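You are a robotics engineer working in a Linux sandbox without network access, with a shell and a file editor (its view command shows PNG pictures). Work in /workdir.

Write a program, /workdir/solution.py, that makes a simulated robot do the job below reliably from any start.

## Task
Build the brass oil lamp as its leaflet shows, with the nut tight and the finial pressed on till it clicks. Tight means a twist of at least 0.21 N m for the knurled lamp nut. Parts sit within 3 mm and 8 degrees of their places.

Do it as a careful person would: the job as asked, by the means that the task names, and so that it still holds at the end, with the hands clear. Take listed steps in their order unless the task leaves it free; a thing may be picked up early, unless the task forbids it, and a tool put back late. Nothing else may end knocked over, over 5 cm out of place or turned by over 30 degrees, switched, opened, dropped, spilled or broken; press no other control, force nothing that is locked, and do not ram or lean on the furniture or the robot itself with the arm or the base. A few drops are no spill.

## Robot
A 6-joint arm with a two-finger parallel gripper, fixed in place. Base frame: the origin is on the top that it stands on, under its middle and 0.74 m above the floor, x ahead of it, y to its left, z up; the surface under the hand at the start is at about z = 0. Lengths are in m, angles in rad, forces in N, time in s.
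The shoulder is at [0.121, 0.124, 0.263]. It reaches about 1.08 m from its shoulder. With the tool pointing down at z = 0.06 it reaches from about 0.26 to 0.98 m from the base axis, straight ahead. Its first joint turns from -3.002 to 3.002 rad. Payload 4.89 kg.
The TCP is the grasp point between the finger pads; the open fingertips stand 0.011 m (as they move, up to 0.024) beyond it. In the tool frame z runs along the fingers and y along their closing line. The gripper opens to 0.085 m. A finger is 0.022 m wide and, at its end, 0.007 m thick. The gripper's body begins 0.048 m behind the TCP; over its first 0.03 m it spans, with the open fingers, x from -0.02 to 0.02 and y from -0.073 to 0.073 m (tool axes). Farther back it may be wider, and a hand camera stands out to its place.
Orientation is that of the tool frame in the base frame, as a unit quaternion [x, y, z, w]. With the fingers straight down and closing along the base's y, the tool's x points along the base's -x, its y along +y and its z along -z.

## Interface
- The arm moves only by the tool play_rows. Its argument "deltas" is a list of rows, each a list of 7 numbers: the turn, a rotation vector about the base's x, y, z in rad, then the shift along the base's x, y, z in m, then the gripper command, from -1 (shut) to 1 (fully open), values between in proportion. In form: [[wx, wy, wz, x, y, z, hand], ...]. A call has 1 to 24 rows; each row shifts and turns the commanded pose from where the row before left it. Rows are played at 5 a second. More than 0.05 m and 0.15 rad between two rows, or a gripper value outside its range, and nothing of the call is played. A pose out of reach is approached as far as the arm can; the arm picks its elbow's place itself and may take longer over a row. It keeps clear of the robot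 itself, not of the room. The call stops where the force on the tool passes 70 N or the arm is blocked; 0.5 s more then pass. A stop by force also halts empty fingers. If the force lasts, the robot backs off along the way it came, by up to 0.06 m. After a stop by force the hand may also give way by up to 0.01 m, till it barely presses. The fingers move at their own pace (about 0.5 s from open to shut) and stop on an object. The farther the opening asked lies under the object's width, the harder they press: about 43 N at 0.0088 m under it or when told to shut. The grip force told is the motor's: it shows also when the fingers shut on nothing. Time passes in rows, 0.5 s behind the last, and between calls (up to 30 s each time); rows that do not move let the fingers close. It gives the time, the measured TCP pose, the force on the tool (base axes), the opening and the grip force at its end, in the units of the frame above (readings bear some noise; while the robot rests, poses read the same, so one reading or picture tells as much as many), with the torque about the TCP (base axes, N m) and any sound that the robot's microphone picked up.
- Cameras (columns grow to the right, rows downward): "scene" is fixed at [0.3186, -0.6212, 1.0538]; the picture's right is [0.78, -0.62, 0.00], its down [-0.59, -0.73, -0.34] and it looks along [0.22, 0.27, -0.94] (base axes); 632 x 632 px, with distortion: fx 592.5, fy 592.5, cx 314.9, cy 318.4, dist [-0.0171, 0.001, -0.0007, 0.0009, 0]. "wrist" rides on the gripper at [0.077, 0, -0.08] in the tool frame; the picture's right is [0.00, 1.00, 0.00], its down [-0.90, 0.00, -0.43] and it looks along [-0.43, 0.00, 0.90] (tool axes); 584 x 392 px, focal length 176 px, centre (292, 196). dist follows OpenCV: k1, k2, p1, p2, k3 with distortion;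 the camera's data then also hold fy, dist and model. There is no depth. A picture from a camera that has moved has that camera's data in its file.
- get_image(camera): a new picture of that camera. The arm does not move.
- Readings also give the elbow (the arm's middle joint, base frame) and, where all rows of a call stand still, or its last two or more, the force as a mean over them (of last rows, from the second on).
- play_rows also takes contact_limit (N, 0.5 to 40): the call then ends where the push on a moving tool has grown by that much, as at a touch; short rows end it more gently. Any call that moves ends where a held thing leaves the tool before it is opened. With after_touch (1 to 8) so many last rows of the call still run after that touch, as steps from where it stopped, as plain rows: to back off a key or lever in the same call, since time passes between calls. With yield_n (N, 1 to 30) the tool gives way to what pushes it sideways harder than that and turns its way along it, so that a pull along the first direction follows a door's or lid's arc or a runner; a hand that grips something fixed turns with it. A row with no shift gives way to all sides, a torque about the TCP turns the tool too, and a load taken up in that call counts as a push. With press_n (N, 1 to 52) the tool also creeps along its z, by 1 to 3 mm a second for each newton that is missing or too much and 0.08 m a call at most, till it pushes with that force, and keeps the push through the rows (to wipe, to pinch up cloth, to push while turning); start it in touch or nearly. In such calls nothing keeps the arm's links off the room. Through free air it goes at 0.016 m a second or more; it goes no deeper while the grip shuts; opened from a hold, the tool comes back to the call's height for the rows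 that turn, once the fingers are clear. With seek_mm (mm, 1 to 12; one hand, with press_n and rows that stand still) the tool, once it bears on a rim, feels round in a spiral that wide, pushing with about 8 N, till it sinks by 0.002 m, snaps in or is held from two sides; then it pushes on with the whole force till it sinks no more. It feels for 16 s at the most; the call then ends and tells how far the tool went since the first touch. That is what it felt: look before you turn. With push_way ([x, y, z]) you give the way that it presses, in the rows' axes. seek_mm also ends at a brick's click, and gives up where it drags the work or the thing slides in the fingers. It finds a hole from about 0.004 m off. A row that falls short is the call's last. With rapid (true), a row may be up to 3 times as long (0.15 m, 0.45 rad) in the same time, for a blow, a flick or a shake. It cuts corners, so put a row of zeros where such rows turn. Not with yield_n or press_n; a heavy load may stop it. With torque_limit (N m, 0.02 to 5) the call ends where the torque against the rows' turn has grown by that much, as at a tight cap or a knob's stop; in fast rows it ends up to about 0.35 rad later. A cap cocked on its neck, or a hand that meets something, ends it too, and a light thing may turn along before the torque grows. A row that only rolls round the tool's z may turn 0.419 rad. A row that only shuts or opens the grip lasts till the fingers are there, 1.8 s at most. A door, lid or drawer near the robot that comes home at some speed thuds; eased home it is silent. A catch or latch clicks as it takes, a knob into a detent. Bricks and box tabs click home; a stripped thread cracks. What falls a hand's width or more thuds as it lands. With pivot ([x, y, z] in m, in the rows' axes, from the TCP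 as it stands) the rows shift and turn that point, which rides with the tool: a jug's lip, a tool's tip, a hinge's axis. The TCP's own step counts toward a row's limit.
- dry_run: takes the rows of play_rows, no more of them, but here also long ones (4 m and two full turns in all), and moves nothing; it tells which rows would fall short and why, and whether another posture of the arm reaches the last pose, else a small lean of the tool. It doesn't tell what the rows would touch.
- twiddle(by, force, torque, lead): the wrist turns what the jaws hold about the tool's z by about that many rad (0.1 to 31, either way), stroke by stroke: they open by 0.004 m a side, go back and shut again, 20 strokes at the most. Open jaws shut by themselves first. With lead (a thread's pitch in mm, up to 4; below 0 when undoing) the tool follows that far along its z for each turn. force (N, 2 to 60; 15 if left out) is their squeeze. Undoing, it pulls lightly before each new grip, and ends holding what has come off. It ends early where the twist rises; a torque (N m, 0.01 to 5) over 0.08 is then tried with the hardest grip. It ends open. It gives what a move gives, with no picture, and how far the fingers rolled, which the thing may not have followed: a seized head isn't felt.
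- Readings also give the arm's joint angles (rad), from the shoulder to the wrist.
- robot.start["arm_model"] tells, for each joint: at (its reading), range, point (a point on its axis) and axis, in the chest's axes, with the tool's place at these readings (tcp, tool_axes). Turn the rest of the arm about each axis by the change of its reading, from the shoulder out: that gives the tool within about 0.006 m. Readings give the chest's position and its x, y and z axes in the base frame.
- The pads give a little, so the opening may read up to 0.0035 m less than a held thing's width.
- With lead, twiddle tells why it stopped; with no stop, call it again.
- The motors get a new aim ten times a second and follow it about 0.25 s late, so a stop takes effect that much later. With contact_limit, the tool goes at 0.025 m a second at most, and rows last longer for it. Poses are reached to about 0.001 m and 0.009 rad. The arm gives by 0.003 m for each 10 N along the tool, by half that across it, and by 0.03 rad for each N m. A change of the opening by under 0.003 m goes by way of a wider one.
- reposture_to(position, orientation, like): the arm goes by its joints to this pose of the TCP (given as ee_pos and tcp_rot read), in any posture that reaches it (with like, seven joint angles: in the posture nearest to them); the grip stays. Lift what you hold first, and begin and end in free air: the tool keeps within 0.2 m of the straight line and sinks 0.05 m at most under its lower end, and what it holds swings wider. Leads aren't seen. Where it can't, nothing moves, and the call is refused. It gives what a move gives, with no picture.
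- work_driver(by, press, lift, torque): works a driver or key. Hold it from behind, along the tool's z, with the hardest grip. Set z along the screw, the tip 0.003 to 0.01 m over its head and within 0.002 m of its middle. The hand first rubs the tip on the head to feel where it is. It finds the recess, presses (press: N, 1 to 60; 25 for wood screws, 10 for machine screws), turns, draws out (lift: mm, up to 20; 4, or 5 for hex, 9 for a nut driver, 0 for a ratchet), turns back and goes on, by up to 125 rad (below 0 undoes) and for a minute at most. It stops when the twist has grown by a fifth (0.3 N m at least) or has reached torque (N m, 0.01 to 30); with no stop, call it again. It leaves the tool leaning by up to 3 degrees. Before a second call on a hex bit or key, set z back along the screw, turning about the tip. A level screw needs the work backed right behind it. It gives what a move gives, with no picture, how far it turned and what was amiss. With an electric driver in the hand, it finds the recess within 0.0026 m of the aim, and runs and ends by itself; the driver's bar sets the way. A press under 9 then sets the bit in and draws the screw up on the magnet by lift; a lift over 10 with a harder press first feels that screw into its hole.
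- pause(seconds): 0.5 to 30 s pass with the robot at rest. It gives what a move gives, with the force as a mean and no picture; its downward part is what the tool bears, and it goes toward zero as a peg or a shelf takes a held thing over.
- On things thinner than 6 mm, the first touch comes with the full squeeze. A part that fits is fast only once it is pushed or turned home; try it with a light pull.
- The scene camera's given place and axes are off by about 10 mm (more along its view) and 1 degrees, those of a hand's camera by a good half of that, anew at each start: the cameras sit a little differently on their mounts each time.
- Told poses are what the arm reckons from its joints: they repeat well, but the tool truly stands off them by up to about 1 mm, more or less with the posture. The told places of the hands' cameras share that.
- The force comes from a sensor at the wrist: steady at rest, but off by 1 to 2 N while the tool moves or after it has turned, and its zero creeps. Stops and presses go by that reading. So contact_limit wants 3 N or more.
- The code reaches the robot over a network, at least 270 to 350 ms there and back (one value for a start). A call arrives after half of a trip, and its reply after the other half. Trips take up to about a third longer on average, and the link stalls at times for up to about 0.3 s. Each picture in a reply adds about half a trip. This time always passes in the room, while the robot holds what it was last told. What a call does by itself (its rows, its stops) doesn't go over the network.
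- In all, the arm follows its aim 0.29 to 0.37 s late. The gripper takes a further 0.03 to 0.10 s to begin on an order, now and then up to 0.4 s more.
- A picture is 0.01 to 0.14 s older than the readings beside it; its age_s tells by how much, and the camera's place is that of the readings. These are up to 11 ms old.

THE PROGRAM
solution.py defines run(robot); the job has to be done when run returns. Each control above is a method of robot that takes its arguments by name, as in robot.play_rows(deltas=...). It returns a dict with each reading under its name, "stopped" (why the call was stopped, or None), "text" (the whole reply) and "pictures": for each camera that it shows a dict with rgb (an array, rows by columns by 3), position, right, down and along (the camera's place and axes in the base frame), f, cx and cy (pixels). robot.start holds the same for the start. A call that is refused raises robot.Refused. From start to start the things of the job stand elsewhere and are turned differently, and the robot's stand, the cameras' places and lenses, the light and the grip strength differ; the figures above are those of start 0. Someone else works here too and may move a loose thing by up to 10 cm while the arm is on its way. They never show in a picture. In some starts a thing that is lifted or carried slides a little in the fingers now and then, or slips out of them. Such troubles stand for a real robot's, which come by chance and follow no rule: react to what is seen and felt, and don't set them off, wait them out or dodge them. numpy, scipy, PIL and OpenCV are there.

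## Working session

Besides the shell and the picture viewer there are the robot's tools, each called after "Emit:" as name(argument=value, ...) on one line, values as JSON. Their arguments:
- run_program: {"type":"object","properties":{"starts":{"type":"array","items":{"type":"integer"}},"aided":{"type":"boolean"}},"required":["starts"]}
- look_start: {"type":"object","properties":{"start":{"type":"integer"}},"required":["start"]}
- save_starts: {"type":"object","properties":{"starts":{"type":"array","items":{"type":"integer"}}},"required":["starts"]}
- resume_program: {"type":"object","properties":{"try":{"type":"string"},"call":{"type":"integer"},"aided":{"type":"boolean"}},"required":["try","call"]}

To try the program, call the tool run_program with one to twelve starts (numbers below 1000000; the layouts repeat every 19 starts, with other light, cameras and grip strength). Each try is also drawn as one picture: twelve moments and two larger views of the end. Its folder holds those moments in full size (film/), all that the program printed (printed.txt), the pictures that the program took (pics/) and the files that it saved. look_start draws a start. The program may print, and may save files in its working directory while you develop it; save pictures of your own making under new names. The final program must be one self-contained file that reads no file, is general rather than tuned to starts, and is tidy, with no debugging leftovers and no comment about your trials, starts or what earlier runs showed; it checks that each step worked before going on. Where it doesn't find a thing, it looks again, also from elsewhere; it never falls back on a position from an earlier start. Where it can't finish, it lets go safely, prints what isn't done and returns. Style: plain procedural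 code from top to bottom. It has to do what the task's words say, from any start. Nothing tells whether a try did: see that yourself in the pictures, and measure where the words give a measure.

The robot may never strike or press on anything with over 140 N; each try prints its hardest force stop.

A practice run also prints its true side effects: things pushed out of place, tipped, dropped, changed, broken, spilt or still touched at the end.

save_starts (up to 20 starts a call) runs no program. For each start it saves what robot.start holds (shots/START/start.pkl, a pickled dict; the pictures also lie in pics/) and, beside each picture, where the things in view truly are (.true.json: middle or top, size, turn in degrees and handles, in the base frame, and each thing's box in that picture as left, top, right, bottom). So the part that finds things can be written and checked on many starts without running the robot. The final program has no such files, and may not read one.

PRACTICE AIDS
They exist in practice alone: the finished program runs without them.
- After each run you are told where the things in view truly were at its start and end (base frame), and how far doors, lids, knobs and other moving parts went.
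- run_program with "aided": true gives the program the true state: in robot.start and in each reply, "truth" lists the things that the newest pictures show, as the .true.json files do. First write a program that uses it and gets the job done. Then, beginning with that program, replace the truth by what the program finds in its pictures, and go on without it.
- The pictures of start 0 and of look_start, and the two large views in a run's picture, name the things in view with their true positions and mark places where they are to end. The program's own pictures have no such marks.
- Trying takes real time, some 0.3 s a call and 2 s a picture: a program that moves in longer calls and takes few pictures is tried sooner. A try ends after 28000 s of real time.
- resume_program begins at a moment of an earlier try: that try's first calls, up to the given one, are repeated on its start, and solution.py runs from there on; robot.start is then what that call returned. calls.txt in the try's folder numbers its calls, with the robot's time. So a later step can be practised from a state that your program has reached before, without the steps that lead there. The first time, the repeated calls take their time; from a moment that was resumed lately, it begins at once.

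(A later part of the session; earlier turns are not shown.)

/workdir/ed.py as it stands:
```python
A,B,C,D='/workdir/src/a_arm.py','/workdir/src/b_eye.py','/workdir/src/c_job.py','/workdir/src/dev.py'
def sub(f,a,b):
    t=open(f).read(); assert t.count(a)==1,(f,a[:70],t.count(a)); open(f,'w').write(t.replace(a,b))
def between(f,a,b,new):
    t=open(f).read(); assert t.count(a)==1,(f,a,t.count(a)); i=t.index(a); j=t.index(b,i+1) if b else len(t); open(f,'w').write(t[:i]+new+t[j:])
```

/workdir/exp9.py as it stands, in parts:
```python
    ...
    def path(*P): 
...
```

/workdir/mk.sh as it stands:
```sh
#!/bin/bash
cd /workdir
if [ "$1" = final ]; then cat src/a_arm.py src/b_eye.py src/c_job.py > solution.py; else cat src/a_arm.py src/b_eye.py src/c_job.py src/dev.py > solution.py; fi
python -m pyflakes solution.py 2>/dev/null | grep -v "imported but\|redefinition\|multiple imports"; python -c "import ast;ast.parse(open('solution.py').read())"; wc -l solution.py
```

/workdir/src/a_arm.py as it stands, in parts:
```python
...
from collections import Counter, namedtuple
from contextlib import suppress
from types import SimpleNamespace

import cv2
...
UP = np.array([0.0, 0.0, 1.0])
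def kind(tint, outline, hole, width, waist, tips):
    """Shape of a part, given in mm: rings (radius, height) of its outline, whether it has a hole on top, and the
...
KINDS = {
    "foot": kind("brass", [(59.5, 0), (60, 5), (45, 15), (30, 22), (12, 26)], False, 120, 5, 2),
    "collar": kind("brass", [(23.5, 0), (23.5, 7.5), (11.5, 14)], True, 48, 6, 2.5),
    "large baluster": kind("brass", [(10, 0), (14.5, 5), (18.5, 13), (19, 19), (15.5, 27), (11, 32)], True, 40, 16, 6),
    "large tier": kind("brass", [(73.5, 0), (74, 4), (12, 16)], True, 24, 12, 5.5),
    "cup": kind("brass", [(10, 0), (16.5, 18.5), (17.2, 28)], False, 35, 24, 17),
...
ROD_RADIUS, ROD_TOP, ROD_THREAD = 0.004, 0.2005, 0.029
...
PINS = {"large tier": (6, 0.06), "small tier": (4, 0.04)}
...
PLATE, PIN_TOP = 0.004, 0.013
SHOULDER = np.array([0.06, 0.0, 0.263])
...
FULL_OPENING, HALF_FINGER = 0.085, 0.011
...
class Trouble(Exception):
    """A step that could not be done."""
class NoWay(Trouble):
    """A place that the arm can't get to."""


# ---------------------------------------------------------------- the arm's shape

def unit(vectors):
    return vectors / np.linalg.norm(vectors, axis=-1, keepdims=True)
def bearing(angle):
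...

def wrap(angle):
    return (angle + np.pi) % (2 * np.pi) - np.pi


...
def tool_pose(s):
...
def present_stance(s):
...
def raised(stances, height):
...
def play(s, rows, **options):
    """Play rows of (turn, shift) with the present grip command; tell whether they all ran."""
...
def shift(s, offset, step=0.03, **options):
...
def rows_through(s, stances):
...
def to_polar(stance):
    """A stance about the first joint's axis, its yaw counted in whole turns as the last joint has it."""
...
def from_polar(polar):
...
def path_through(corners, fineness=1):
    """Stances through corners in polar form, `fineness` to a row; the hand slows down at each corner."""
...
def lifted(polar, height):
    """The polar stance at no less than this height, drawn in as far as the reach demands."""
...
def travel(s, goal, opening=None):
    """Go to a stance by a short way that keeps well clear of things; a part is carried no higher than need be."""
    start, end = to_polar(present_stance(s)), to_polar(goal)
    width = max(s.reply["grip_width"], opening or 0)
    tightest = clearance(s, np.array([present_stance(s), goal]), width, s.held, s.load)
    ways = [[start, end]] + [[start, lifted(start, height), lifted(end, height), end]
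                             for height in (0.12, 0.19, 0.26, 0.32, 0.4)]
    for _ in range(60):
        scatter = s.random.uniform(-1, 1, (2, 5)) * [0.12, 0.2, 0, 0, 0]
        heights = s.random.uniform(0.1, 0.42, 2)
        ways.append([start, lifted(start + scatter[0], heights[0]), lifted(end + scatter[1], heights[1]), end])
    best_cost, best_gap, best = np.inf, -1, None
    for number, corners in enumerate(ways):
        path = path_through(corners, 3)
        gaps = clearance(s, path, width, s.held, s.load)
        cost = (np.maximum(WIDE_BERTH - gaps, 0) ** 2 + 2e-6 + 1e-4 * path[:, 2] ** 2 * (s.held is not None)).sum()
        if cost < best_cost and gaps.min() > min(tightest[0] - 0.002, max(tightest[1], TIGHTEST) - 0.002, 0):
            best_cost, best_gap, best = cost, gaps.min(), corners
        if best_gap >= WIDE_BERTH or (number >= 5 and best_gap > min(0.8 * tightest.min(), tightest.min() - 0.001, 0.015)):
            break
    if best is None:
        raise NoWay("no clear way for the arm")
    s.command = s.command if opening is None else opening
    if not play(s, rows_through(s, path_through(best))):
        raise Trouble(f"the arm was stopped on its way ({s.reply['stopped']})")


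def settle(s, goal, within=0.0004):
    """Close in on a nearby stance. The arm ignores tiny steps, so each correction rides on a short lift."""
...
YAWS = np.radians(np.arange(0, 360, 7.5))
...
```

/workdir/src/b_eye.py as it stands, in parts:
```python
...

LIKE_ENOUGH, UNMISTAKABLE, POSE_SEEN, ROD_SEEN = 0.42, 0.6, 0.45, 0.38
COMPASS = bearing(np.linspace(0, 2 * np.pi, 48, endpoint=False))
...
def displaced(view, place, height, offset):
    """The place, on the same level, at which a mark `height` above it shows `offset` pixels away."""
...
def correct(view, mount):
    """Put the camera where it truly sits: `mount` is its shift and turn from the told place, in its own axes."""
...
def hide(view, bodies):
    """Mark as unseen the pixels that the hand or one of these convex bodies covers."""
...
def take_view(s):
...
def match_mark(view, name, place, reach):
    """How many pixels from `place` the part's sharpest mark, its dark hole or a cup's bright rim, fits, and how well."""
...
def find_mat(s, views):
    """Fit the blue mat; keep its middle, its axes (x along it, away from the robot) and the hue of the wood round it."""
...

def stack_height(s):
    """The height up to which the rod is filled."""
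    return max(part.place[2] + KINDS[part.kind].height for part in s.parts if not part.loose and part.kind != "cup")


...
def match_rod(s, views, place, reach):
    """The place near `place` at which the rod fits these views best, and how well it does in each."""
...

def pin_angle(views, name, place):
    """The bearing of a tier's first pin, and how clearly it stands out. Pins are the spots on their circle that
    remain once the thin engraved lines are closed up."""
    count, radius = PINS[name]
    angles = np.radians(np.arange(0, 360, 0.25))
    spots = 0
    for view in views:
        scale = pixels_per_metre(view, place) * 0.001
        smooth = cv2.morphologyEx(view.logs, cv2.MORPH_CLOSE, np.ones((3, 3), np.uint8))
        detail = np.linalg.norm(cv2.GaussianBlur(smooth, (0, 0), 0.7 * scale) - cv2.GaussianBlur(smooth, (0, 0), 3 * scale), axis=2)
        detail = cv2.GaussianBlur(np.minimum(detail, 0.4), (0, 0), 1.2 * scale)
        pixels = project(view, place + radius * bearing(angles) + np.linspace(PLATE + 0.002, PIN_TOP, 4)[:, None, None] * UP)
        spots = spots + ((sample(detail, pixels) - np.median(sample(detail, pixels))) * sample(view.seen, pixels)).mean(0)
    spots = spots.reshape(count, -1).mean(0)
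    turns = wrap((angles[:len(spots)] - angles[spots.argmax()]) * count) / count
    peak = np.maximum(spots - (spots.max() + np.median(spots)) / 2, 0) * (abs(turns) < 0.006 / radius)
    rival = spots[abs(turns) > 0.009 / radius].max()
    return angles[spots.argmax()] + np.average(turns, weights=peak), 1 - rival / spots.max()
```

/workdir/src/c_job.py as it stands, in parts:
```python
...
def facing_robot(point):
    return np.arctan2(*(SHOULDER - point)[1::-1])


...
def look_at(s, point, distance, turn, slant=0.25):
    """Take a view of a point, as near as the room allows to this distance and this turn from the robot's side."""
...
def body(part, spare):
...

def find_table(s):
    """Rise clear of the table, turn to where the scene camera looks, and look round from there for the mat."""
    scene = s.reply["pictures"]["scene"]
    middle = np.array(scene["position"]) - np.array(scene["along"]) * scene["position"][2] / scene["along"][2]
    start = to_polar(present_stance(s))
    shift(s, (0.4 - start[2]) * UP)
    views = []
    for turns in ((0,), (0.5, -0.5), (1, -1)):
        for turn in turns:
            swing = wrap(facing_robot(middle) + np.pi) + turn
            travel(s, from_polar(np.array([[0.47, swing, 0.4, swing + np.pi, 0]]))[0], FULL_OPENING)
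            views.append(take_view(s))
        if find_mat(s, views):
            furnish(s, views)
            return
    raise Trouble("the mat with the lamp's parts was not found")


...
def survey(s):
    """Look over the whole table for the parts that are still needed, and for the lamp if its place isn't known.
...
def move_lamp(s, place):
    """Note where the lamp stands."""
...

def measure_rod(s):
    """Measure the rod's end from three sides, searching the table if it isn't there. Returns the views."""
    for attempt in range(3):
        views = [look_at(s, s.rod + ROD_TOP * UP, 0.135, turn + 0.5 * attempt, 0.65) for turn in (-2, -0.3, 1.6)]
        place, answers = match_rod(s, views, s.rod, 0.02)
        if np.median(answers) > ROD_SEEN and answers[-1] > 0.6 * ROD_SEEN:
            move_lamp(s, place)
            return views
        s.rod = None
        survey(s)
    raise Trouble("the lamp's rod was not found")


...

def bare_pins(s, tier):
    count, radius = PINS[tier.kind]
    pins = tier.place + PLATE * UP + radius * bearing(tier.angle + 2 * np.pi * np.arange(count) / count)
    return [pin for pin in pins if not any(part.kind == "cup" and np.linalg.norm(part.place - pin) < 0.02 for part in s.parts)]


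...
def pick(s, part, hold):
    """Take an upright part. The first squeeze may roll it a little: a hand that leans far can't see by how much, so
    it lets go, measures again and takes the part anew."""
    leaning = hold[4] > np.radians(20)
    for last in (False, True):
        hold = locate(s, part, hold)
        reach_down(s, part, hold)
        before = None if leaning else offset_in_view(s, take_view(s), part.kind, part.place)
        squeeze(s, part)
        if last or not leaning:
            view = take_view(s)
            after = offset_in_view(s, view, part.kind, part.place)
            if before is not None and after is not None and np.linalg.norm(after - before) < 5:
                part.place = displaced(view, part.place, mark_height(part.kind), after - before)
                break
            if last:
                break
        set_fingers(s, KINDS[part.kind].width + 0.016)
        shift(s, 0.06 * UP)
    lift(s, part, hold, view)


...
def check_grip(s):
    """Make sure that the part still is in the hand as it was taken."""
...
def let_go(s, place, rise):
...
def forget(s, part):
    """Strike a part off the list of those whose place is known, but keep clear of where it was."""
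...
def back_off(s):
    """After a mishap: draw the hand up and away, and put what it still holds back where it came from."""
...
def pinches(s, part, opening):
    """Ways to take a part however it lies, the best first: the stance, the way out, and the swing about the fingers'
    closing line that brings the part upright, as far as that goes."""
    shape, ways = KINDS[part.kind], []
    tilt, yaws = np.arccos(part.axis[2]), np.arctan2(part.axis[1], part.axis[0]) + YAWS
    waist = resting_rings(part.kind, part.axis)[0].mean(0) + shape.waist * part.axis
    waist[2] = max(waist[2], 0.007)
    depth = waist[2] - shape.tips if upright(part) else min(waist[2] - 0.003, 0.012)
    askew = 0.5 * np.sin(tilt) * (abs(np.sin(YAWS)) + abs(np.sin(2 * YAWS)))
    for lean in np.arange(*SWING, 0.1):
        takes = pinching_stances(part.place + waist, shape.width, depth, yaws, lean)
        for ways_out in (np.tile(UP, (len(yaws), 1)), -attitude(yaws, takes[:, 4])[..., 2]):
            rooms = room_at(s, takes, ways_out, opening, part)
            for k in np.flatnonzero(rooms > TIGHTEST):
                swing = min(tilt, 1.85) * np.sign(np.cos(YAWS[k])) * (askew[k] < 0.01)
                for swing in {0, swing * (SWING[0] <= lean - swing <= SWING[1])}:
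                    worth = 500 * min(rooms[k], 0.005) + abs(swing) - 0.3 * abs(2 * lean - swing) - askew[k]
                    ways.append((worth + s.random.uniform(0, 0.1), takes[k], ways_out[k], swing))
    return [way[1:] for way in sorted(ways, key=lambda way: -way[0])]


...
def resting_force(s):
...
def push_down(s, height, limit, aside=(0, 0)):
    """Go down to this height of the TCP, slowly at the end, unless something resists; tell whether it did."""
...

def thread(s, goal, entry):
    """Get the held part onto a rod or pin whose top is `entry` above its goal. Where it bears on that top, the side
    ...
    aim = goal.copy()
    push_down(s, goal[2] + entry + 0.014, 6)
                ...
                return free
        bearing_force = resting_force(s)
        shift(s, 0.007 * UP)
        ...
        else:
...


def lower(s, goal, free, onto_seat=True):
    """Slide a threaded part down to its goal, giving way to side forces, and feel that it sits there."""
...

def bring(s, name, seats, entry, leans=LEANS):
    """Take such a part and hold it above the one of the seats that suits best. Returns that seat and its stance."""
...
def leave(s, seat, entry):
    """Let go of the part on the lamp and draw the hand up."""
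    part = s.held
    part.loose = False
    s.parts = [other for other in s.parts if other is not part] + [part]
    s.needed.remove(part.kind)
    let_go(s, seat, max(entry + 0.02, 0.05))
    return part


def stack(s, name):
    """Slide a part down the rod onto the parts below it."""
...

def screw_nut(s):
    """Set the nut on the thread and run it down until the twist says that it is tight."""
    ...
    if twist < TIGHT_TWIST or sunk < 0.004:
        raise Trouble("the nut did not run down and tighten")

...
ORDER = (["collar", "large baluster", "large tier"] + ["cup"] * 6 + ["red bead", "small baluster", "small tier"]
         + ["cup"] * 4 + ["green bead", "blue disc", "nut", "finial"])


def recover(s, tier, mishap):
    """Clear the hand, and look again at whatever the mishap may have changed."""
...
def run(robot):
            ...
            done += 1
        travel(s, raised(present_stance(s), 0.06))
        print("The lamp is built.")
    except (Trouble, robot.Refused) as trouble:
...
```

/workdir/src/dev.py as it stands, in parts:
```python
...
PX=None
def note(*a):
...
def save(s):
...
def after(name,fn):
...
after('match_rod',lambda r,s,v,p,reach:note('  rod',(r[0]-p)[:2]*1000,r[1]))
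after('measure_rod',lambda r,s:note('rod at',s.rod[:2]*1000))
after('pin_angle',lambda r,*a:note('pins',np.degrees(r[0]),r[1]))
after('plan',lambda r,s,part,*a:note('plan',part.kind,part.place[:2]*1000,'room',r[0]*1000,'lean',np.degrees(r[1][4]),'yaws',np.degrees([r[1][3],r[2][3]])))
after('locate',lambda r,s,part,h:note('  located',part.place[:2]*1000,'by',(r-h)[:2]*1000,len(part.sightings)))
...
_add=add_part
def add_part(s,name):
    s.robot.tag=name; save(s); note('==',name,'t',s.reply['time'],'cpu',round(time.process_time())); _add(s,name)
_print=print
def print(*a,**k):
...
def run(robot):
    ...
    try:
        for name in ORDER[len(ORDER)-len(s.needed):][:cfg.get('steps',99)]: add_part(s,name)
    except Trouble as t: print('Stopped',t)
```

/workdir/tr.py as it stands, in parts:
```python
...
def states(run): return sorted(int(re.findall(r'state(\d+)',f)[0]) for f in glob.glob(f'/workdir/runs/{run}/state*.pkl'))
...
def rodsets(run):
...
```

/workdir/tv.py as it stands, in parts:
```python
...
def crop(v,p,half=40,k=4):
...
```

```bash
cd /workdir && cat > t6.py <<'E'
exec(open('/workdir/tr.py').read().split("if __name__=='__main__':\n  for run")[0])
np.set_printoptions(precision=2,suppress=True,linewidth=170)
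ims=[]
for run in sorted(os.path.basename(d) for p in sys.argv[1:] for d in glob.glob(f'/workdir/runs/{p}*')):
    if len(states(run))<2: continue
    for s,V in rodsets(run):
        if not V[0].tag.startswith('cup'): continue
        tier=[p for p in s.parts if p.kind in PINS and not p.loose][-1]
        if not hasattr(tier,'angle'): continue
        cups=[p for p in s.parts if p.kind=='cup' and not p.loose and p.place[2]>tier.place[2]]
        p,a=match_rod(s,V,s.rod,.02); move_lamp(s,p)
        T=[t for t in V[0].truth if tier.kind.split()[0]+' lamp' in t['name']]
        count,R=PINS[tier.kind]
        ang,cl=pin_angle([hide(v,[body(c,.004) for c in cups]) for v in V],tier.kind,tier.place); [hide(v,[]) for v in V]
        print(run,V[0].n,tier.kind,'angle',round(np.degrees(tier.angle),1),'pins now',round(np.degrees(ang),1),round(cl,2),'truth',T and (T[0]['yaw']+180/count)%(360/count))
        for kind_,P in (('cup',[c.place for c in cups]),('bare',bare_pins(s,tier))):
          for q in P:
            r=[match_mark(v,'cup',q,.005) for v in V]; F=np.array([displaced(v,q,KINDS['cup'].height,o) for v,(o,_) in zip(V,r)])
            rad=unit((q-tier.place)*[1,1,0]); tan=np.cross(UP,rad)
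            print('   ',kind_,np.array([x[1] for x in r]),'rad',(F-q)@rad*1000,'tan',(F-q)@tan*1000)
        ims.append(np.hstack([crop(v,tier.place+.02*UP,90,2)[0] for v in V]))
cv2.imwrite('/workdir/v/a.png',np.vstack(ims[:3])[...,::-1])
E
python t6.py 025 020 023 024
```

```text
020_start1 239 large tier angle 0.3 pins now 0.2 0.81 truth 1.0
    cup [0.4  0.62 0.74] rad [1.45 1.77 1.37] tan [1.19 0.93 0.62]
    cup [0.56 0.61 0.62] rad [0.87 1.07 0.8 ] tan [-0.05  0.02 -0.  ]
    cup [0.69 0.37 0.85] rad [0.3  0.85 0.14] tan [0.7  0.31 0.75]
    bare [0.06 0.09 0.07] rad [ 0.4  -6.16 -2.5 ] tan [5.32 2.17 0.48]
    bare [0.08 0.07 0.18] rad [ 0.91  5.05 -1.25] tan [-5.96  4.35 -5.85]
    bare [0.07 0.14 0.07] rad [ 5.31  1.91 -1.02] tan [-2.66 -2.99 -3.89]
020_start4 228 large tier angle 7.3 pins now 6.7 0.64 truth 8.0
    cup [0.98 0.88 0.74] rad [0.31 0.31 1.01] tan [1.25 1.02 0.81]
    cup [0.9  0.71 1.  ] rad [0.91 1.12 1.15] tan [1.61 1.08 1.32]
    bare [0.   0.29 0.2 ] rad [ 0.   -3.07 -0.58] tan [0.   1.94 5.13]
    bare [0.   0.22 0.27] rad [ 0.   -4.43  0.26] tan [-0.    3.86  0.91]
    bare [0.24 0.   0.28] rad [-6.81  0.   -5.63] tan [ 5.79 -0.    0.37]
    bare [0.36 0.25 0.14] rad [-3.47  2.5   4.55] tan [-2.29 -2.02  3.18]
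020_start4 623 small tier angle 2.0 pins now 2.2 1.01 truth 3.0
    cup [0.86 0.92 0.78] rad [0.75 0.75 0.96] tan [-0.54 -0.55  0.41]
    cup [0.89 0.73 0.95] rad [1.3  0.45 0.72] tan [0.23 0.55 0.5 ]
    bare [0.   0.23 0.27] rad [ 0.   -2.84 -4.41] tan [-0.   -3.12 -2.28]
    bare [0.27 0.   0.25] rad [ 3.83  0.   -2.02] tan [ 2.96  0.   -1.15]
020_start4 670 small tier angle 2.0 pins now 0.9 0.89 truth 3.0
    cup [0.88 0.91 0.84] rad [0.73 0.7  1.21] tan [-0.59 -0.28 -0.78]
    cup [0.91 0.82 1.  ] rad [0.54 0.62 0.76] tan [0.61 0.7  1.28]
    bare [0.19 0.23 0.26] rad [-3.31 -3.03 -4.21] tan [ 6.31 -3.9  -2.46]
    bare [0.36 0.17 0.27] rad [ 5.38 -2.43 -1.49] tan [ 4.09  0.96 -1.64]
020_start6 253 large tier angle 45.1 pins now 44.4 0.82 truth 45.0
    cup [0.94 0.87 0.77] rad [1.19 0.57 2.21] tan [-0.56 -0.82 -1.44]
    cup [0.8  0.87 1.  ] rad [ 0.21  0.36 -0.18] tan [ 0.03 -0.51 -0.48]
    bare [0.11 0.24 0.21] rad [ 3.33 -3.91 -4.03] tan [-1.93  3.21 -4.14]
    bare [0.1  0.13 0.28] rad [ 1.1   5.71 -2.42] tan [-2.    2.76 -6.23]
    bare [0.09 0.17 0.23] rad [-3.98 -0.2   1.04] tan [ 4.74  5.09 -2.38]
    bare [0.23 0.11 0.1 ] rad [-3.78  2.92  0.94] tan [ 3.43 -4.47 -5.07]
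020_start6 287 large tier angle 45.1 pins now 44.5 0.85 truth 45.0
    cup [0.98 0.94 0.73] rad [1.32 0.75 1.96] tan [-0.42 -0.68 -0.48]
    cup [0.84 0.7  0.99] rad [ 0.58  0.4  -0.02] tan [-0.01 -0.26 -0.25]
    bare [0.09 0.24 0.18] rad [-5.84  2.53 -3.54] tan [ 1.47 -1.75 -4.36]
    bare [0.13 0.26 0.22] rad [-6.87 -6.66  4.01] tan [-4.39 -5.49 -2.04]
    bare [0.1  0.22 0.2 ] rad [ 2.85 -0.31 -6.47] tan [4.57 5.59 0.45]
    bare [0.24 0.14 0.1 ] rad [-4.79  2.65  1.84] tan [ 0.71 -0.6  -4.23]
020_start6 321 large tier angle 45.1 pins now 44.5 0.9 truth 45.0
    cup [0.9  0.96 0.78] rad [1.3  0.76 1.81] tan [-0.52 -0.68 -1.23]
    cup [0.8  0.69 1.  ] rad [ 0.28  0.17 -0.15] tan [-0.09 -0.41 -0.23]
    bare [0.08 0.24 0.2 ] rad [-1.09 -3.98 -4.05] tan [ 4.77  3.17 -4.42]
    bare [0.08 0.13 0.28] rad [-0.32  5.51 -1.61] tan [-3.79  2.71  2.08]
    bare [0.1  0.16 0.22] rad [-5.59 -0.16 -5.95] tan [0.58 5.67 0.25]
    bare [0.24 0.12 0.12] rad [-5.02  3.12 -2.19] tan [-2.27 -1.   -1.57]
020_start6 355 large tier angle 45.1 pins now 44.2 0.89 truth 45.0
    cup [0.88 0.94 0.75] rad [1.16 0.8  0.88] tan [-0.61 -1.09 -1.29]
    cup [0.78 0.79 1.  ] rad [ 0.28 -0.06 -0.16] tan [-0.09 -0.56 -0.58]
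    bare [0.1  0.21 0.26] rad [-2.95  1.8  -5.19] tan [-6.6  -0.44 -3.87]
    bare [0.08 0.09 0.27] rad [-4.18  4.3  -2.25] tan [ 4.23 -4.64 -6.15]
    bare [0.12 0.15 0.19] rad [-0.71 -0.87  0.87] tan [ 1.89  5.16 -3.11]
    bare [0.26 0.14 0.1 ] rad [-4.65  3.46  4.79] tan [-1.63 -0.53 -0.55]
020_start6 389 large tier angle 45.1 pins now 44.3 0.88 truth 45.0
    cup [0.92 0.99 0.75] rad [1.34 0.7  1.33] tan [-0.2  -0.74 -0.42]
    cup [0.76 0.72 1.  ] rad [0.77 0.4  0.08] tan [-0.03 -0.35 -0.34]
    bare [0.1  0.22 0.27] rad [-5.49 -3.71 -3.05] tan [0.59 3.   4.47]
    bare [0.1 0.1 0.3] rad [ 1.05  3.29 -1.6 ] tan [-1.85 -5.37  2.5 ]
    bare [0.11 0.14 0.21] rad [1.41 2.65 0.59] tan [ 3.18  0.94 -2.9 ]
    bare [0.2  0.09 0.1 ] rad [-5.05 -4.28  4.93] tan [0.52 4.76 0.98]
020_start6 424 large tier angle 45.1 pins now 44.5 0.87 truth 45.0
    cup [1.   0.97 0.77] rad [1.42 0.88 1.35] tan [-0.26 -0.68 -0.48]
    cup [0.87 0.8  1.  ] rad [ 0.65  0.26 -0.16] tan [-0.05 -0.35 -0.58]
    bare [0.11 0.24 0.2 ] rad [ 3.86  2.44 -4.12] tan [-2.49 -0.64 -4.32]
    bare [0.14 0.12 0.26] rad [-7.54  5.58 -1.93] tan [-4.64  3.85  2.05]
    bare [0.1  0.12 0.24] rad [ 3.78  0.09 -6.05] tan [-5.43  4.6   0.56]
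    bare [0.23 0.14 0.12] rad [-5.27 -3.77 -0.15] tan [ 0.79  0.44 -2.49]
020_start6 458 large tier angle 45.1 pins now 44.4 0.86 truth 45.0
    cup [0.88 0.97 0.8 ] rad [1.39 0.72 1.65] tan [-0.38 -0.96 -0.7 ]
    cup [0.74 0.75 1.  ] rad [ 0.54  0.13 -0.08] tan [-0.15 -0.57 -0.94]
    bare [0.1  0.22 0.23] rad [-2.26  2.39 -4.42] tan [ 5.62 -0.39 -4.42]
    bare [0.09 0.14 0.25] rad [ 4.29  5.8  -2.61] tan [ 3.6   2.41 -6.2 ]
    bare [0.1  0.16 0.2 ] rad [-2.28 -0.68  0.78] tan [ 2.7   5.63 -2.87]
    bare [0.23 0.13 0.11] rad [-4.6   3.17 -1.65] tan [-0.96 -3.24 -2.08]
020_start6 493 large tier angle 45.1 pins now 44.4 0.87 truth 45.0
    cup [0.97 0.91 0.74] rad [1.25 0.64 2.14] tan [-0.69 -0.81 -1.16]
    cup [0.67 0.87 0.98] rad [0.28 0.15 0.28] tan [-0.09 -0.58 -0.7 ]
    bare [0.11 0.23 0.25] rad [ 3.36 -4.31 -3.21] tan [-2.15  2.62  4.96]
    bare [0.12 0.11 0.24] rad [ 1.9  2.4 -1.3] tan [-2.05  5.9   1.77]
    bare [0.12 0.17 0.23] rad [ 1.79 -6.03  0.98] tan [ 2.94  2.54 -2.82]
    bare [0.24 0.12 0.12] rad [-4.62  3.01 -0.19] tan [-2.16 -0.79  5.37]
020_start6 527 large tier angle 45.1 pins now 44.5 0.84 truth 45.0
    cup [0.93 0.97 0.72] rad [1.28 0.62 1.95] tan [-0.58 -0.68 -1.05]
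    cup [0.89 0.72 0.99] rad [ 0.27  0.36 -0.12] tan [ 0.04 -0.18 -0.35]
    bare [0.08 0.22 0.18] rad [ 4.24  2.53 -3.8 ] tan [ 0.08 -1.7  -4.03]
    bare [0.1  0.17 0.22] rad [ 1.66 -6.27 -1.56] tan [-1.28 -5.07  1.86]
    bare [0.09 0.17 0.17] rad [-4.67 -5.99  0.95] tan [ 3.27  2.36 -3.66]
    bare [0.23 0.14 0.09] rad [ 0.56 -3.91  3.26] tan [-7.36 -0.27  2.23]
020_start6 562 large tier angle 45.1 pins now 44.5 0.83 truth 45.0
    cup [0.99 0.95 0.74] rad [1.12 0.71 1.34] tan [-0.6  -0.89 -0.41]
    cup [0.71 0.84 1.  ] rad [ 0.1   0.01 -0.15] tan [-0.07 -0.47 -0.68]
    bare [0.1  0.22 0.24] rad [ 3.31 -4.33 -4.85] tan [-1.67  3.38 -4.01]
    bare [0.12 0.12 0.24] rad [-3.11  1.92 -1.22] tan [4.99 5.2  2.48]
    bare [0.09 0.13 0.21] rad [ 2.12 -6.14  0.82] tan [ 4.91  2.14 -3.15]
    bare [0.22 0.14 0.09] rad [-4.75  2.56  5.1 ] tan [-0.07 -1.75  0.75]
020_start6 596 large tier angle 45.1 pins now 44.6 0.89 truth 45.0
    cup [0.91 0.97 0.79] rad [1.03 0.53 2.19] tan [-0.32 -0.96 -1.37]
    cup [0.76 0.77 1.  ] rad [ 0.28  0.33 -0.11] tan [ 0.37 -0.46 -0.63]
    bare [0.1  0.24 0.25] rad [-1.05 -3.92 -3.26] tan [6.14 2.3  4.66]
    bare [0.13 0.12 0.32] rad [ 0.89  5.8  -2.38] tan [-5.53  2.57 -5.79]
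    bare [0.11 0.15 0.24] rad [1.75 0.57 1.05] tan [ 4.69  5.79 -3.3 ]
    bare [0.23 0.13 0.11] rad [-5.01  1.97  3.71] tan [ 0.97 -1.27  2.9 ]
025_start28 325 large tier angle 28.1 pins now 27.2 0.93 truth 28.0
    cup [0.95 0.95 0.68] rad [1.78 1.73 2.88] tan [0.94 1.21 1.34]
    cup [0.78 0.69 1.  ] rad [2.33 2.48 2.27] tan [-0.07 -0.38 -0.25]
    cup [0.95 0.71 1.  ] rad [1.21 1.33 1.33] tan [-0.94 -0.96 -0.87]
    cup [0.91 0.77 0.97] rad [0.17 0.4  0.45] tan [0.48 0.36 0.69]
    bare [0.32 0.18 0.27] rad [ 4.51 -6.84  2.86] tan [-2.93 -1.88  2.97]
    bare [0.27 0.16 0.1 ] rad [-4.76  0.87 -1.09] tan [ 0.62 -4.62 -6.01]
025_start28 488 large tier angle 27.3 pins now 27.6 0.23 truth 29.0
    cup [0.94 0.93 0.65] rad [2.02 1.76 2.4 ] tan [1.04 1.12 1.5 ]
    cup [0.86 0.85 1.  ] rad [2.35 2.22 1.99] tan [-0.26 -0.45 -0.4 ]
    cup [0.9  0.76 1.  ] rad [1.78 1.23 1.33] tan [-0.63 -0.36 -0.48]
    cup [0.93 0.86 1.  ] rad [-0.07  0.29  0.35] tan [1.21 1.27 1.26]
    cup [0.78 0.93 0.98] rad [1.63 1.42 1.65] tan [1.93 1.63 2.49]
    bare [0.28 0.18 0.26] rad [ 2.31 -2.09 -3.58] tan [-2.05  2.53 -1.03]
025_start28 495 large tier angle 27.3 pins now 27.2 0.41 truth 29.0
    cup [0.94 0.93 0.67] rad [2.06 1.68 1.87] tan [1.03 1.07 1.12]
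    cup [0.76 0.66 1.  ] rad [2.41 2.22 2.28] tan [-0.32 -0.51 -0.08]
    cup [0.98 0.69 1.  ] rad [1.71 1.36 1.5 ] tan [-0.35 -0.36 -0.55]
    cup [0.92 0.83 0.97] rad [ 0.27  0.71 -0.08] tan [1.08 1.48 1.19]
    cup [0.83 0.88 0.99] rad [1.53 1.6  1.69] tan [1.78 1.82 2.55]
    bare [0.22 0.17 0.26] rad [ 0.44  2.44 -3.63] tan [-3.18 -5.25 -1.27]
025_start30 500 small tier angle 2.3 pins now 2.6 0.75 truth 2.0
    cup [0.88 0.71 0.51] rad [1.06 0.91 0.59] tan [-0.25 -0.03  0.13]
    cup [0.81 0.55 0.99] rad [0.71 1.22 1.37] tan [-0.54 -0.77 -0.63]
    bare [0.15 0.11 0.08] rad [-1.93  3.15 -3.51] tan [ 1.11  3.98 -4.79]
    bare [0.06 0.11 0.11] rad [-0.22  4.08  3.05] tan [-0.36  1.59  2.05]
```

View /workdir/v/a.png

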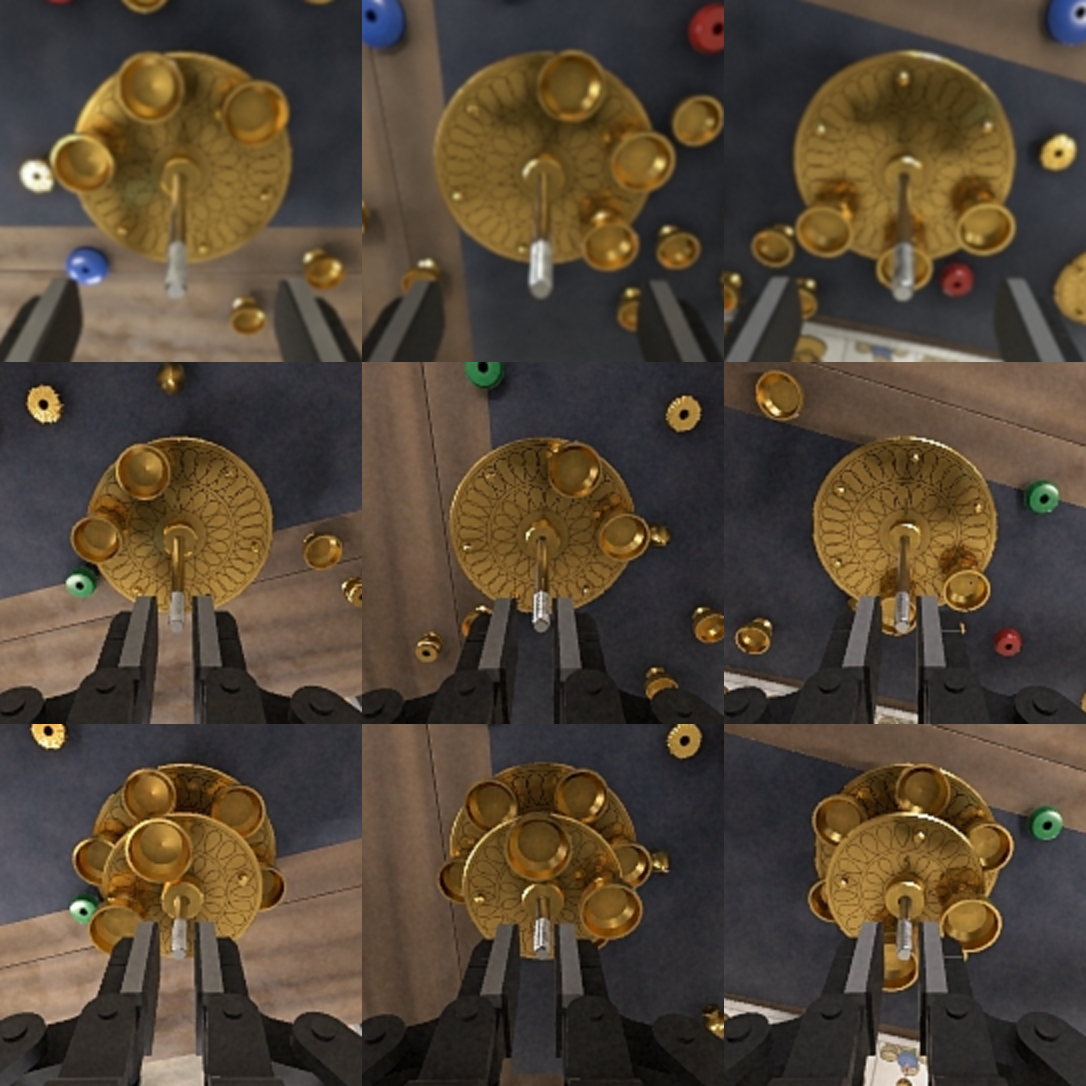

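```bash
cd /workdir && cp -r src src_ctx6 && cat > e1.py <<'E'
from ed import *
sub(A,'''from contextlib import suppress
''','''from contextlib import suppress
from itertools import dropwhile
''')
sub(A,'''    """A place that the arm can't get to."""
''','''    """A place that the arm can't get to."""


class DeadEnd(Exception):
    """Something that trying again won't mend."""
''')
sub(A,'''def wrap(angle):''','''def heading(vector):
    return np.arctan2(vector[1], vector[0])


def wrap(angle):''')
sub(B,'LIKE_ENOUGH, UNMISTAKABLE, POSE_SEEN, ROD_SEEN = 0.42, 0.6, 0.45, 0.38','LIKE_ENOUGH, UNMISTAKABLE, POSE_SEEN, ROD_SEEN, CUP_SEEN = 0.42, 0.6, 0.45, 0.38, 0.4')
sub(B,'''def stack_height(s):
    """The height up to which the rod is filled."""
    return max(part.place[2] + KINDS[part.kind].height for part in s.parts if not part.loose and part.kind != "cup")
''','''def top_part(s):
    return max((part for part in s.parts if not part.loose and part.kind != "cup"), key=lambda part: part.place[2])


def stack_height(s):
    """The height up to which the rod is filled."""
    return top_part(s).place[2] + KINDS[top_part(s).kind].height
''')
sub(B,'''def pin_angle(views, name, place):''','''def find_cups(views, tier):
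    """The cups that stand upright on a tier's circle of pins, by their rims in two views at least."""
    radius, trials, cups = PINS[tier.kind][1], [], []
    for place in tier.place + PLATE * UP + radius * COMPASS:
        matches = [match_mark(view, "cup", place, 0.005) for view in views]
        found = [displaced(view, place, KINDS["cup"].height, offset)
                 for view, (offset, answer) in zip(views, matches) if answer > CUP_SEEN]
        if len(found) > 1 and np.ptp(found, axis=0).max() < 0.003:
            trials.append((sum(answer for _, answer in matches), np.mean(found, 0)))
    for _, place in sorted(trials, key=lambda trial: -trial[0]):
        on_circle = abs(np.linalg.norm((place - tier.place)[:2]) - radius) < 0.0035
        if on_circle and all(np.linalg.norm(place - cup.place) > 0.03 for cup in cups):
            cups.append(SimpleNamespace(kind="cup", place=place, axis=UP, loose=False))
    return cups


def pin_angle(views, name, place):''')
sub(C,'''    return np.arctan2(*(SHOULDER - point)[1::-1])''','''    return heading(SHOULDER - point)''')
sub(C,'''np.arccos(part.axis[2]), np.arctan2(part.axis[1], part.axis[0]) + YAWS''','''np.arccos(part.axis[2]), heading(part.axis) + YAWS''')
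between(C,'def find_table(s):','        if find_mat(s, views):','''def find_table(s):
    """Rise clear of the table, feel the way to where the scene camera looks, and look round from there for the mat."""
    scene = s.reply["pictures"]["scene"]
    middle = np.array(scene["position"]) - np.array(scene["along"]) * scene["position"][2] / scene["along"][2]
    start, swing = to_polar(present_stance(s)), heading(middle - SHOULDER)
    corners = [start, lifted(start, 0.4), np.r_[0.47, swing, 0.4, start[3:]]]
    if not play(s, rows_through(s, path_through(corners)), contact_limit=12):
        shift(s, -0.03 * unit(tool_pose(s)[0] * [1, 1, 0]), contact_limit=12)
    views = []
    for turns in ((0,), (0.5, -0.5), (1, -1)):
        for turn in turns:
            travel(s, from_polar(np.array([[0.47, swing + turn, 0.4, swing + turn + np.pi, 0]]))[0], FULL_OPENING)
            views.append(take_view(s))
''')
sub(A,'''    for _ in range(60):
        scatter''','''    for _ in range(60 if s.solids else 0):
        scatter''')
between(C,'def measure_rod(s):','def bare_pins(','''def measure_rod(s, swivel=0):
    """Measure the rod's end from three sides, searching the table if it isn't there. Returns the views."""
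    for attempt in range(3):
        views = [look_at(s, s.rod + ROD_TOP * UP, 0.135, turn + swivel + 0.5 * attempt, 0.65) for turn in (-2, -0.3, 1.6)]
        place, answers = match_rod(s, views, s.rod, 0.02)
        if np.median(answers) > ROD_SEEN and answers.min() > 0.7 * ROD_SEEN:
            move_lamp(s, place)
            return views
        s.rod = None
        survey(s)
    raise Trouble("the lamp's rod was not found")


def measure_tier(s, tier):
    """See which pins of a tier bear a cup, and how the tier is turned: it gives way a little to each cup."""
    count = PINS[tier.kind][0]
    others = [part for part in s.parts if part.loose or part.place[2] <= tier.place[2]]
    expected = len(s.parts) - len(others)
    for swivel in (0, -0.4, 0.4):
        views = measure_rod(s, swivel)
        cups = find_cups(views, tier)
        angle, clearness = pin_angle([hide(view, [body(cup, 0.004) for cup in cups]) for view in views], tier.kind, tier.place)
        phase, pins = sum(np.exp(1j * count * heading(cup.place - tier.place)) for cup in cups), np.exp(1j * count * angle)
        if clearness > 0.3 and (not cups or abs(np.angle(pins / phase)) < 0.05 * count):
            phase += 3 * pins
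        if phase and len(cups) >= expected:
            break
    tier.angle = np.angle(phase) / count
    s.parts = [part for part in s.parts if part.loose or part.place[2] <= tier.place[2]] + cups
    s.needed = ["cup"] * (count - len(cups)) + list(dropwhile(lambda name: name == "cup", s.needed))
    if len(cups) < expected:
        raise Trouble("a cup does not stand on its pin")
    if not phase:
        raise Trouble(f"the pins of the {tier.kind} were not found")


''')
sub(C,'''    others = [part for part in s.parts if part.loose or part.place[2] <= tier.place[2]]
    expected = len(s.parts) - len(others)
''','''    expected = sum(not part.loose and part.place[2] > tier.place[2] for part in s.parts)
''')
sub(C,'''if not any(part.kind == "cup" and np.linalg.norm(part.place - pin) < 0.02 for part in s.parts)]''','''if all(np.linalg.norm(part.place - pin) > 0.02 for part in s.parts if not part.loose)]''')
between(C,'def thread(s, goal, entry):','        bearing_force = ','''def thread(s, goal, entry, depth=0.0055):
    """Get the held part by `depth` onto a rod or pin whose top is `entry` above its goal. Where it bears on that top,
    the side force tells which way to correct. Returns the force with the part hanging free."""
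    aim, on = goal.copy(), goal[2] + entry - depth
    push_down(s, goal[2] + entry + 0.014, 6)
    for attempt in range(8):
        settle(s, raised(aim, entry + 0.004))
        free = resting_force(s)
        check_grip(s)
        for limit in (4, 6, 6):
            push_down(s, on - 0.004, limit)
            if tool_pose(s)[0][2] < on or "snap" in s.heard:
                return free
''')
sub(C,'''    part.loose = False
    s.parts = [other''','''    part.loose, s.chosen = False, None
    s.parts = [other''')
sub(C,'''    let_go(s, seat, max(entry + 0.02, 0.05))
    return part
''','''    let_go(s, seat, max(entry + 0.02, 0.05))
''')
between(C,'def stack(s, name):','def screw_nut','''def stack(s):
    """Slide the next part down the rod onto the parts below it."""
    seat = s.rod + stack_height(s) * UP
    # Between the small tier's cups there is no room for the fingers: the bead slides the last bit by itself.
    short = 0.014 * (top_part(s).kind == "small tier")
    entry = ROD_TOP - seat[2] - short
    goal = bring(s, s.needed[0], [seat + short * UP], entry)[1]
    lower(s, goal, thread(s, goal, entry), onto_seat=not short)
    leave(s, seat, entry)


def set_cup(s):
    """Set a cup on a bare pin. A cup that bears on the pin's top tilts the tier, so only the full depth counts."""
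    entry = PIN_TOP - PLATE
    seat, goal = bring(s, "cup", bare_pins(s, top_part(s)), entry)
    thread(s, goal, entry, entry - 0.001)
    leave(s, seat, entry)


''')
sub(C,'''        raise Trouble("the nut did not run down and tighten")''','''        raise DeadEnd("the nut is on, but it did not run down and tighten")''')
between(C,'def recover(s, tier, mishap):',None,'''STEPS = {"cup": set_cup, "nut": screw_nut, "finial": press_finial}


def recover(s, mishap):
    """Clear the hand, and look again at whatever the mishap may have changed."""
    put_back = back_off(s)
    if not put_back:
        if s.chosen is not None:
            forget(s, s.chosen)
            s.chosen = None
        survey(s)
    if top_part(s).kind in PINS:
        measure_tier(s, top_part(s))
    elif not (put_back and "slid" in mishap):
        measure_rod(s)


def add_part(s):
    """Do the leaflet's next step; after a mishap, look again and start the step anew."""
    count, mishap, s.roll = len(s.needed), None, 0
    for _ in range(12):
        try:
            if mishap or s.rod is None:
                recover(s, mishap)
            while len(s.needed) >= count:
                s.chosen = None
                STEPS.get(s.needed[0], stack)(s)
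                if top_part(s).kind in PINS:
                    measure_tier(s, top_part(s))
            return
        except Trouble as trouble:
            mishap, s.roll = str(trouble), s.random.uniform(-2, 2)
            print(f"Looking again: {mishap}.")
    raise DeadEnd(mishap)


def run(robot):
    s = SimpleNamespace(robot=robot, reply=robot.start, command=FULL_OPENING, random=np.random.default_rng(0), roll=0,
                        mount=np.zeros(6), calibrated=False, untouched=True, needed=list(ORDER), parts=[], posts=[],
                        solids=[], screens=[], rod=None, chosen=None, held=None, load=None)
    try:
        find_table(s)
        while s.needed:
            add_part(s)
        shift(s, 0.06 * UP)
        print("The lamp is built.")
    except (Trouble, DeadEnd, robot.Refused) as trouble:
        print(f"Stopped: {trouble}. Not set on the lamp: {', '.join(s.needed) or 'nothing'}.")
        try:
            back_off(s)
        except (Trouble, robot.Refused) as further:
            print(f"The hand could not be cleared: {further}.")
''')
sub(C,'''         + ["cup"] * 4 + ["green bead", "blue disc", "nut", "finial"])


STEPS''','''         + ["cup"] * 4 + ["green bead", "blue disc", "nut", "finial"])
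STEPS''')
sub(C,'''        shift(s, 0.06 * UP)
        print("The lamp''','''        travel(s, raised(present_stance(s), 0.06))
        print("The lamp''')
sub(C,'''def lower(s, goal, free, onto_seat=True):''','''def lower(s, goal, free, onto_seat=True):''')
# dev
sub(D,'''def add_part(s,name):
    s.robot.tag=name; save(s); note('==',name,'t',s.reply['time'],'cpu',round(time.process_time())); _add(s,name)''','''def add_part(s):
    name=s.robot.tag=s.needed[0]; save(s); note('==',name,'t',s.reply['time'],'cpu',round(time.process_time())); _add(s)''')
sub(D,'''        for name in ORDER[len(ORDER)-len(s.needed):][:cfg.get('steps',99)]: add_part(s,name)
    except Trouble as t''','''        if top_part(s).kind in PINS and not hasattr(top_part(s),'angle'): measure_tier(s,top_part(s))
        if cfg.get('mishap'): recover(s,cfg['mishap'])
        for _ in range(cfg.get('steps',99)):
            if s.needed: add_part(s)
    except (Trouble,DeadEnd) as t''')
sub(D,"after('measure_rod',lambda r,s:","after('measure_rod',lambda r,s,*a:")
sub(D,"after('plan',","after('measure_tier',lambda r,s,t:note('tier angle',np.degrees(t.angle),'truth',[(x['yaw']+180/PINS[t.kind][0])%(360/PINS[t.kind][0]) for x in PX.truth or [] if t.kind.split()[0]+' lamp' in x['name']],'needed',len(s.needed)))\nafter('plan',")
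E
python e1.py && ./mk.sh && python undef.py
cat > t7.py <<'E'
exec(open('/workdir/tr.py').read().split("if __name__=='__main__':\n  for run")[0])
for run in sorted(os.path.basename(d) for p in sys.argv[1:] for d in glob.glob(f'/workdir/runs/{p}*')):
    if len(states(run))<2: continue
    last=None
    for s,V in rodsets(run):
        tier=top_part(s)
        if tier.kind not in PINS: continue
        known=[p for p in s.parts if p.kind=='cup' and not p.loose and p.place[2]>tier.place[2]]
        if last==(tier.kind,len(known)): continue
        last=(tier.kind,len(known))
        p,a=match_rod(s,V,s.rod,.02); move_lamp(s,p); t=time.time()
        cups=find_cups(V,tier); count=PINS[tier.kind][0]
        print(run,V[0].n,tier.kind,len(known),len(cups),np.array([np.degrees(heading(c.place-tier.place))%(360/count) for c in cups]),np.array([np.linalg.norm((c.place-tier.place)[:2])*1000 for c in cups]),round(time.time()-t,2))
E
python t7.py 025 020 023 024 017
```

```text
1531 solution.py
unused os
unused traceback
long lines [666, 810, 1062, 1287, 1469, 1473, 1478, 1494, 1501, 1502, 1518, 1519, 1522]
017_start1 159 large tier 0 0 [] [] 0.26
017_start1 372 small tier 0 0 [] [] 0.33
017_start1 441 small tier 2 2 [11.33  9.89] [39.18 39.55] 0.36
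017_start2 333 large tier 0 0 [] [] 0.25
017_start2 593 small tier 0 0 [] [] 0.36
020_start1 132 large tier 0 0 [] [] 0.24
020_start1 239 large tier 3 3 [0.87 0.29 1.22] [59.04 59.52 60.16] 0.31
020_start1 390 small tier 0 0 [] [] 0.31
020_start3 129 large tier 0 0 [] [] 0.29
020_start4 142 large tier 0 0 [] [] 0.32
020_start4 228 large tier 2 2 [8.68 8.55] [59.65 59.2 ] 0.3
020_start4 366 large tier 6 6 [5.91 5.68 4.93 6.33 4.07 4.71] [58.95 60.67 60.15 59.68 59.21 59.67] 0.27
020_start4 459 small tier 0 0 [] [] 0.3
020_start4 623 small tier 2 2 [2.71 1.28] [39.44 39.44] 0.26
020_start6 165 large tier 0 0 [] [] 0.26
020_start6 253 large tier 2 2 [44.73 44.18] [58.75 59.97] 0.25
025_start24 167 large tier 0 0 [] [] 0.34
025_start24 391 small tier 0 0 [] [] 0.46
025_start26 167 large tier 0 0 [] [] 0.43
025_start26 394 small tier 0 0 [] [] 0.34
025_start27 136 large tier 0 0 [] [] 0.31
025_start27 353 small tier 0 0 [] [] 0.35
025_start28 189 large tier 0 0 [] [] 0.37
025_start28 325 large tier 4 4 [27.07 29.23 28.64 27.73] [59.84 60.8  58.82 60.97] 0.32
025_start28 488 large tier 5 5 [29.17 29.19 27.64 27.65 29.17] [58.82 60.18 60.95 60.03 60.49] 0.3
025_start28 701 small tier 0 0 [] [] 0.36
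025_start29 169 large tier 0 0 [] [] 0.3
025_start29 396 small tier 0 0 [] [] 0.41
025_start30 179 large tier 0 0 [] [] 0.3
025_start30 411 small tier 0 0 [] [] 0.39
025_start30 500 small tier 2 2 [1.3  2.27] [39.7  39.48] 0.39
025_start32 138 large tier 0 0 [] [] 0.33
025_start32 376 small tier 0 0 [] [] 0.47
```

```bash
cd /workdir && cat > e2.py <<'E'
from ed import *
between(C,'''    start, swing = to_polar(present_stance(s)), heading(middle - SHOULDER)''','''    views = []
    for turns''','''    swing = heading(middle - SHOULDER)
    for _ in range(3):
        start = to_polar(present_stance(s))
        way = path_through([start, lifted(start, 0.4), np.r_[0.47, swing, 0.4, start[3:]]])
        if play(s, rows_through(s, way), contact_limit=12):
            break
        shift(s, 0.05 * bearing(facing_robot(tool_pose(s)[0])), contact_limit=12)
    else:
        raise Trouble("the way to the table is blocked")
''')
E
python e2.py && ./mk.sh && python undef.py
```

```text
1536 solution.py
unused os
unused traceback
long lines [666, 810, 1067, 1292, 1474, 1478, 1483, 1499, 1506, 1507, 1523, 1524, 1527]
```

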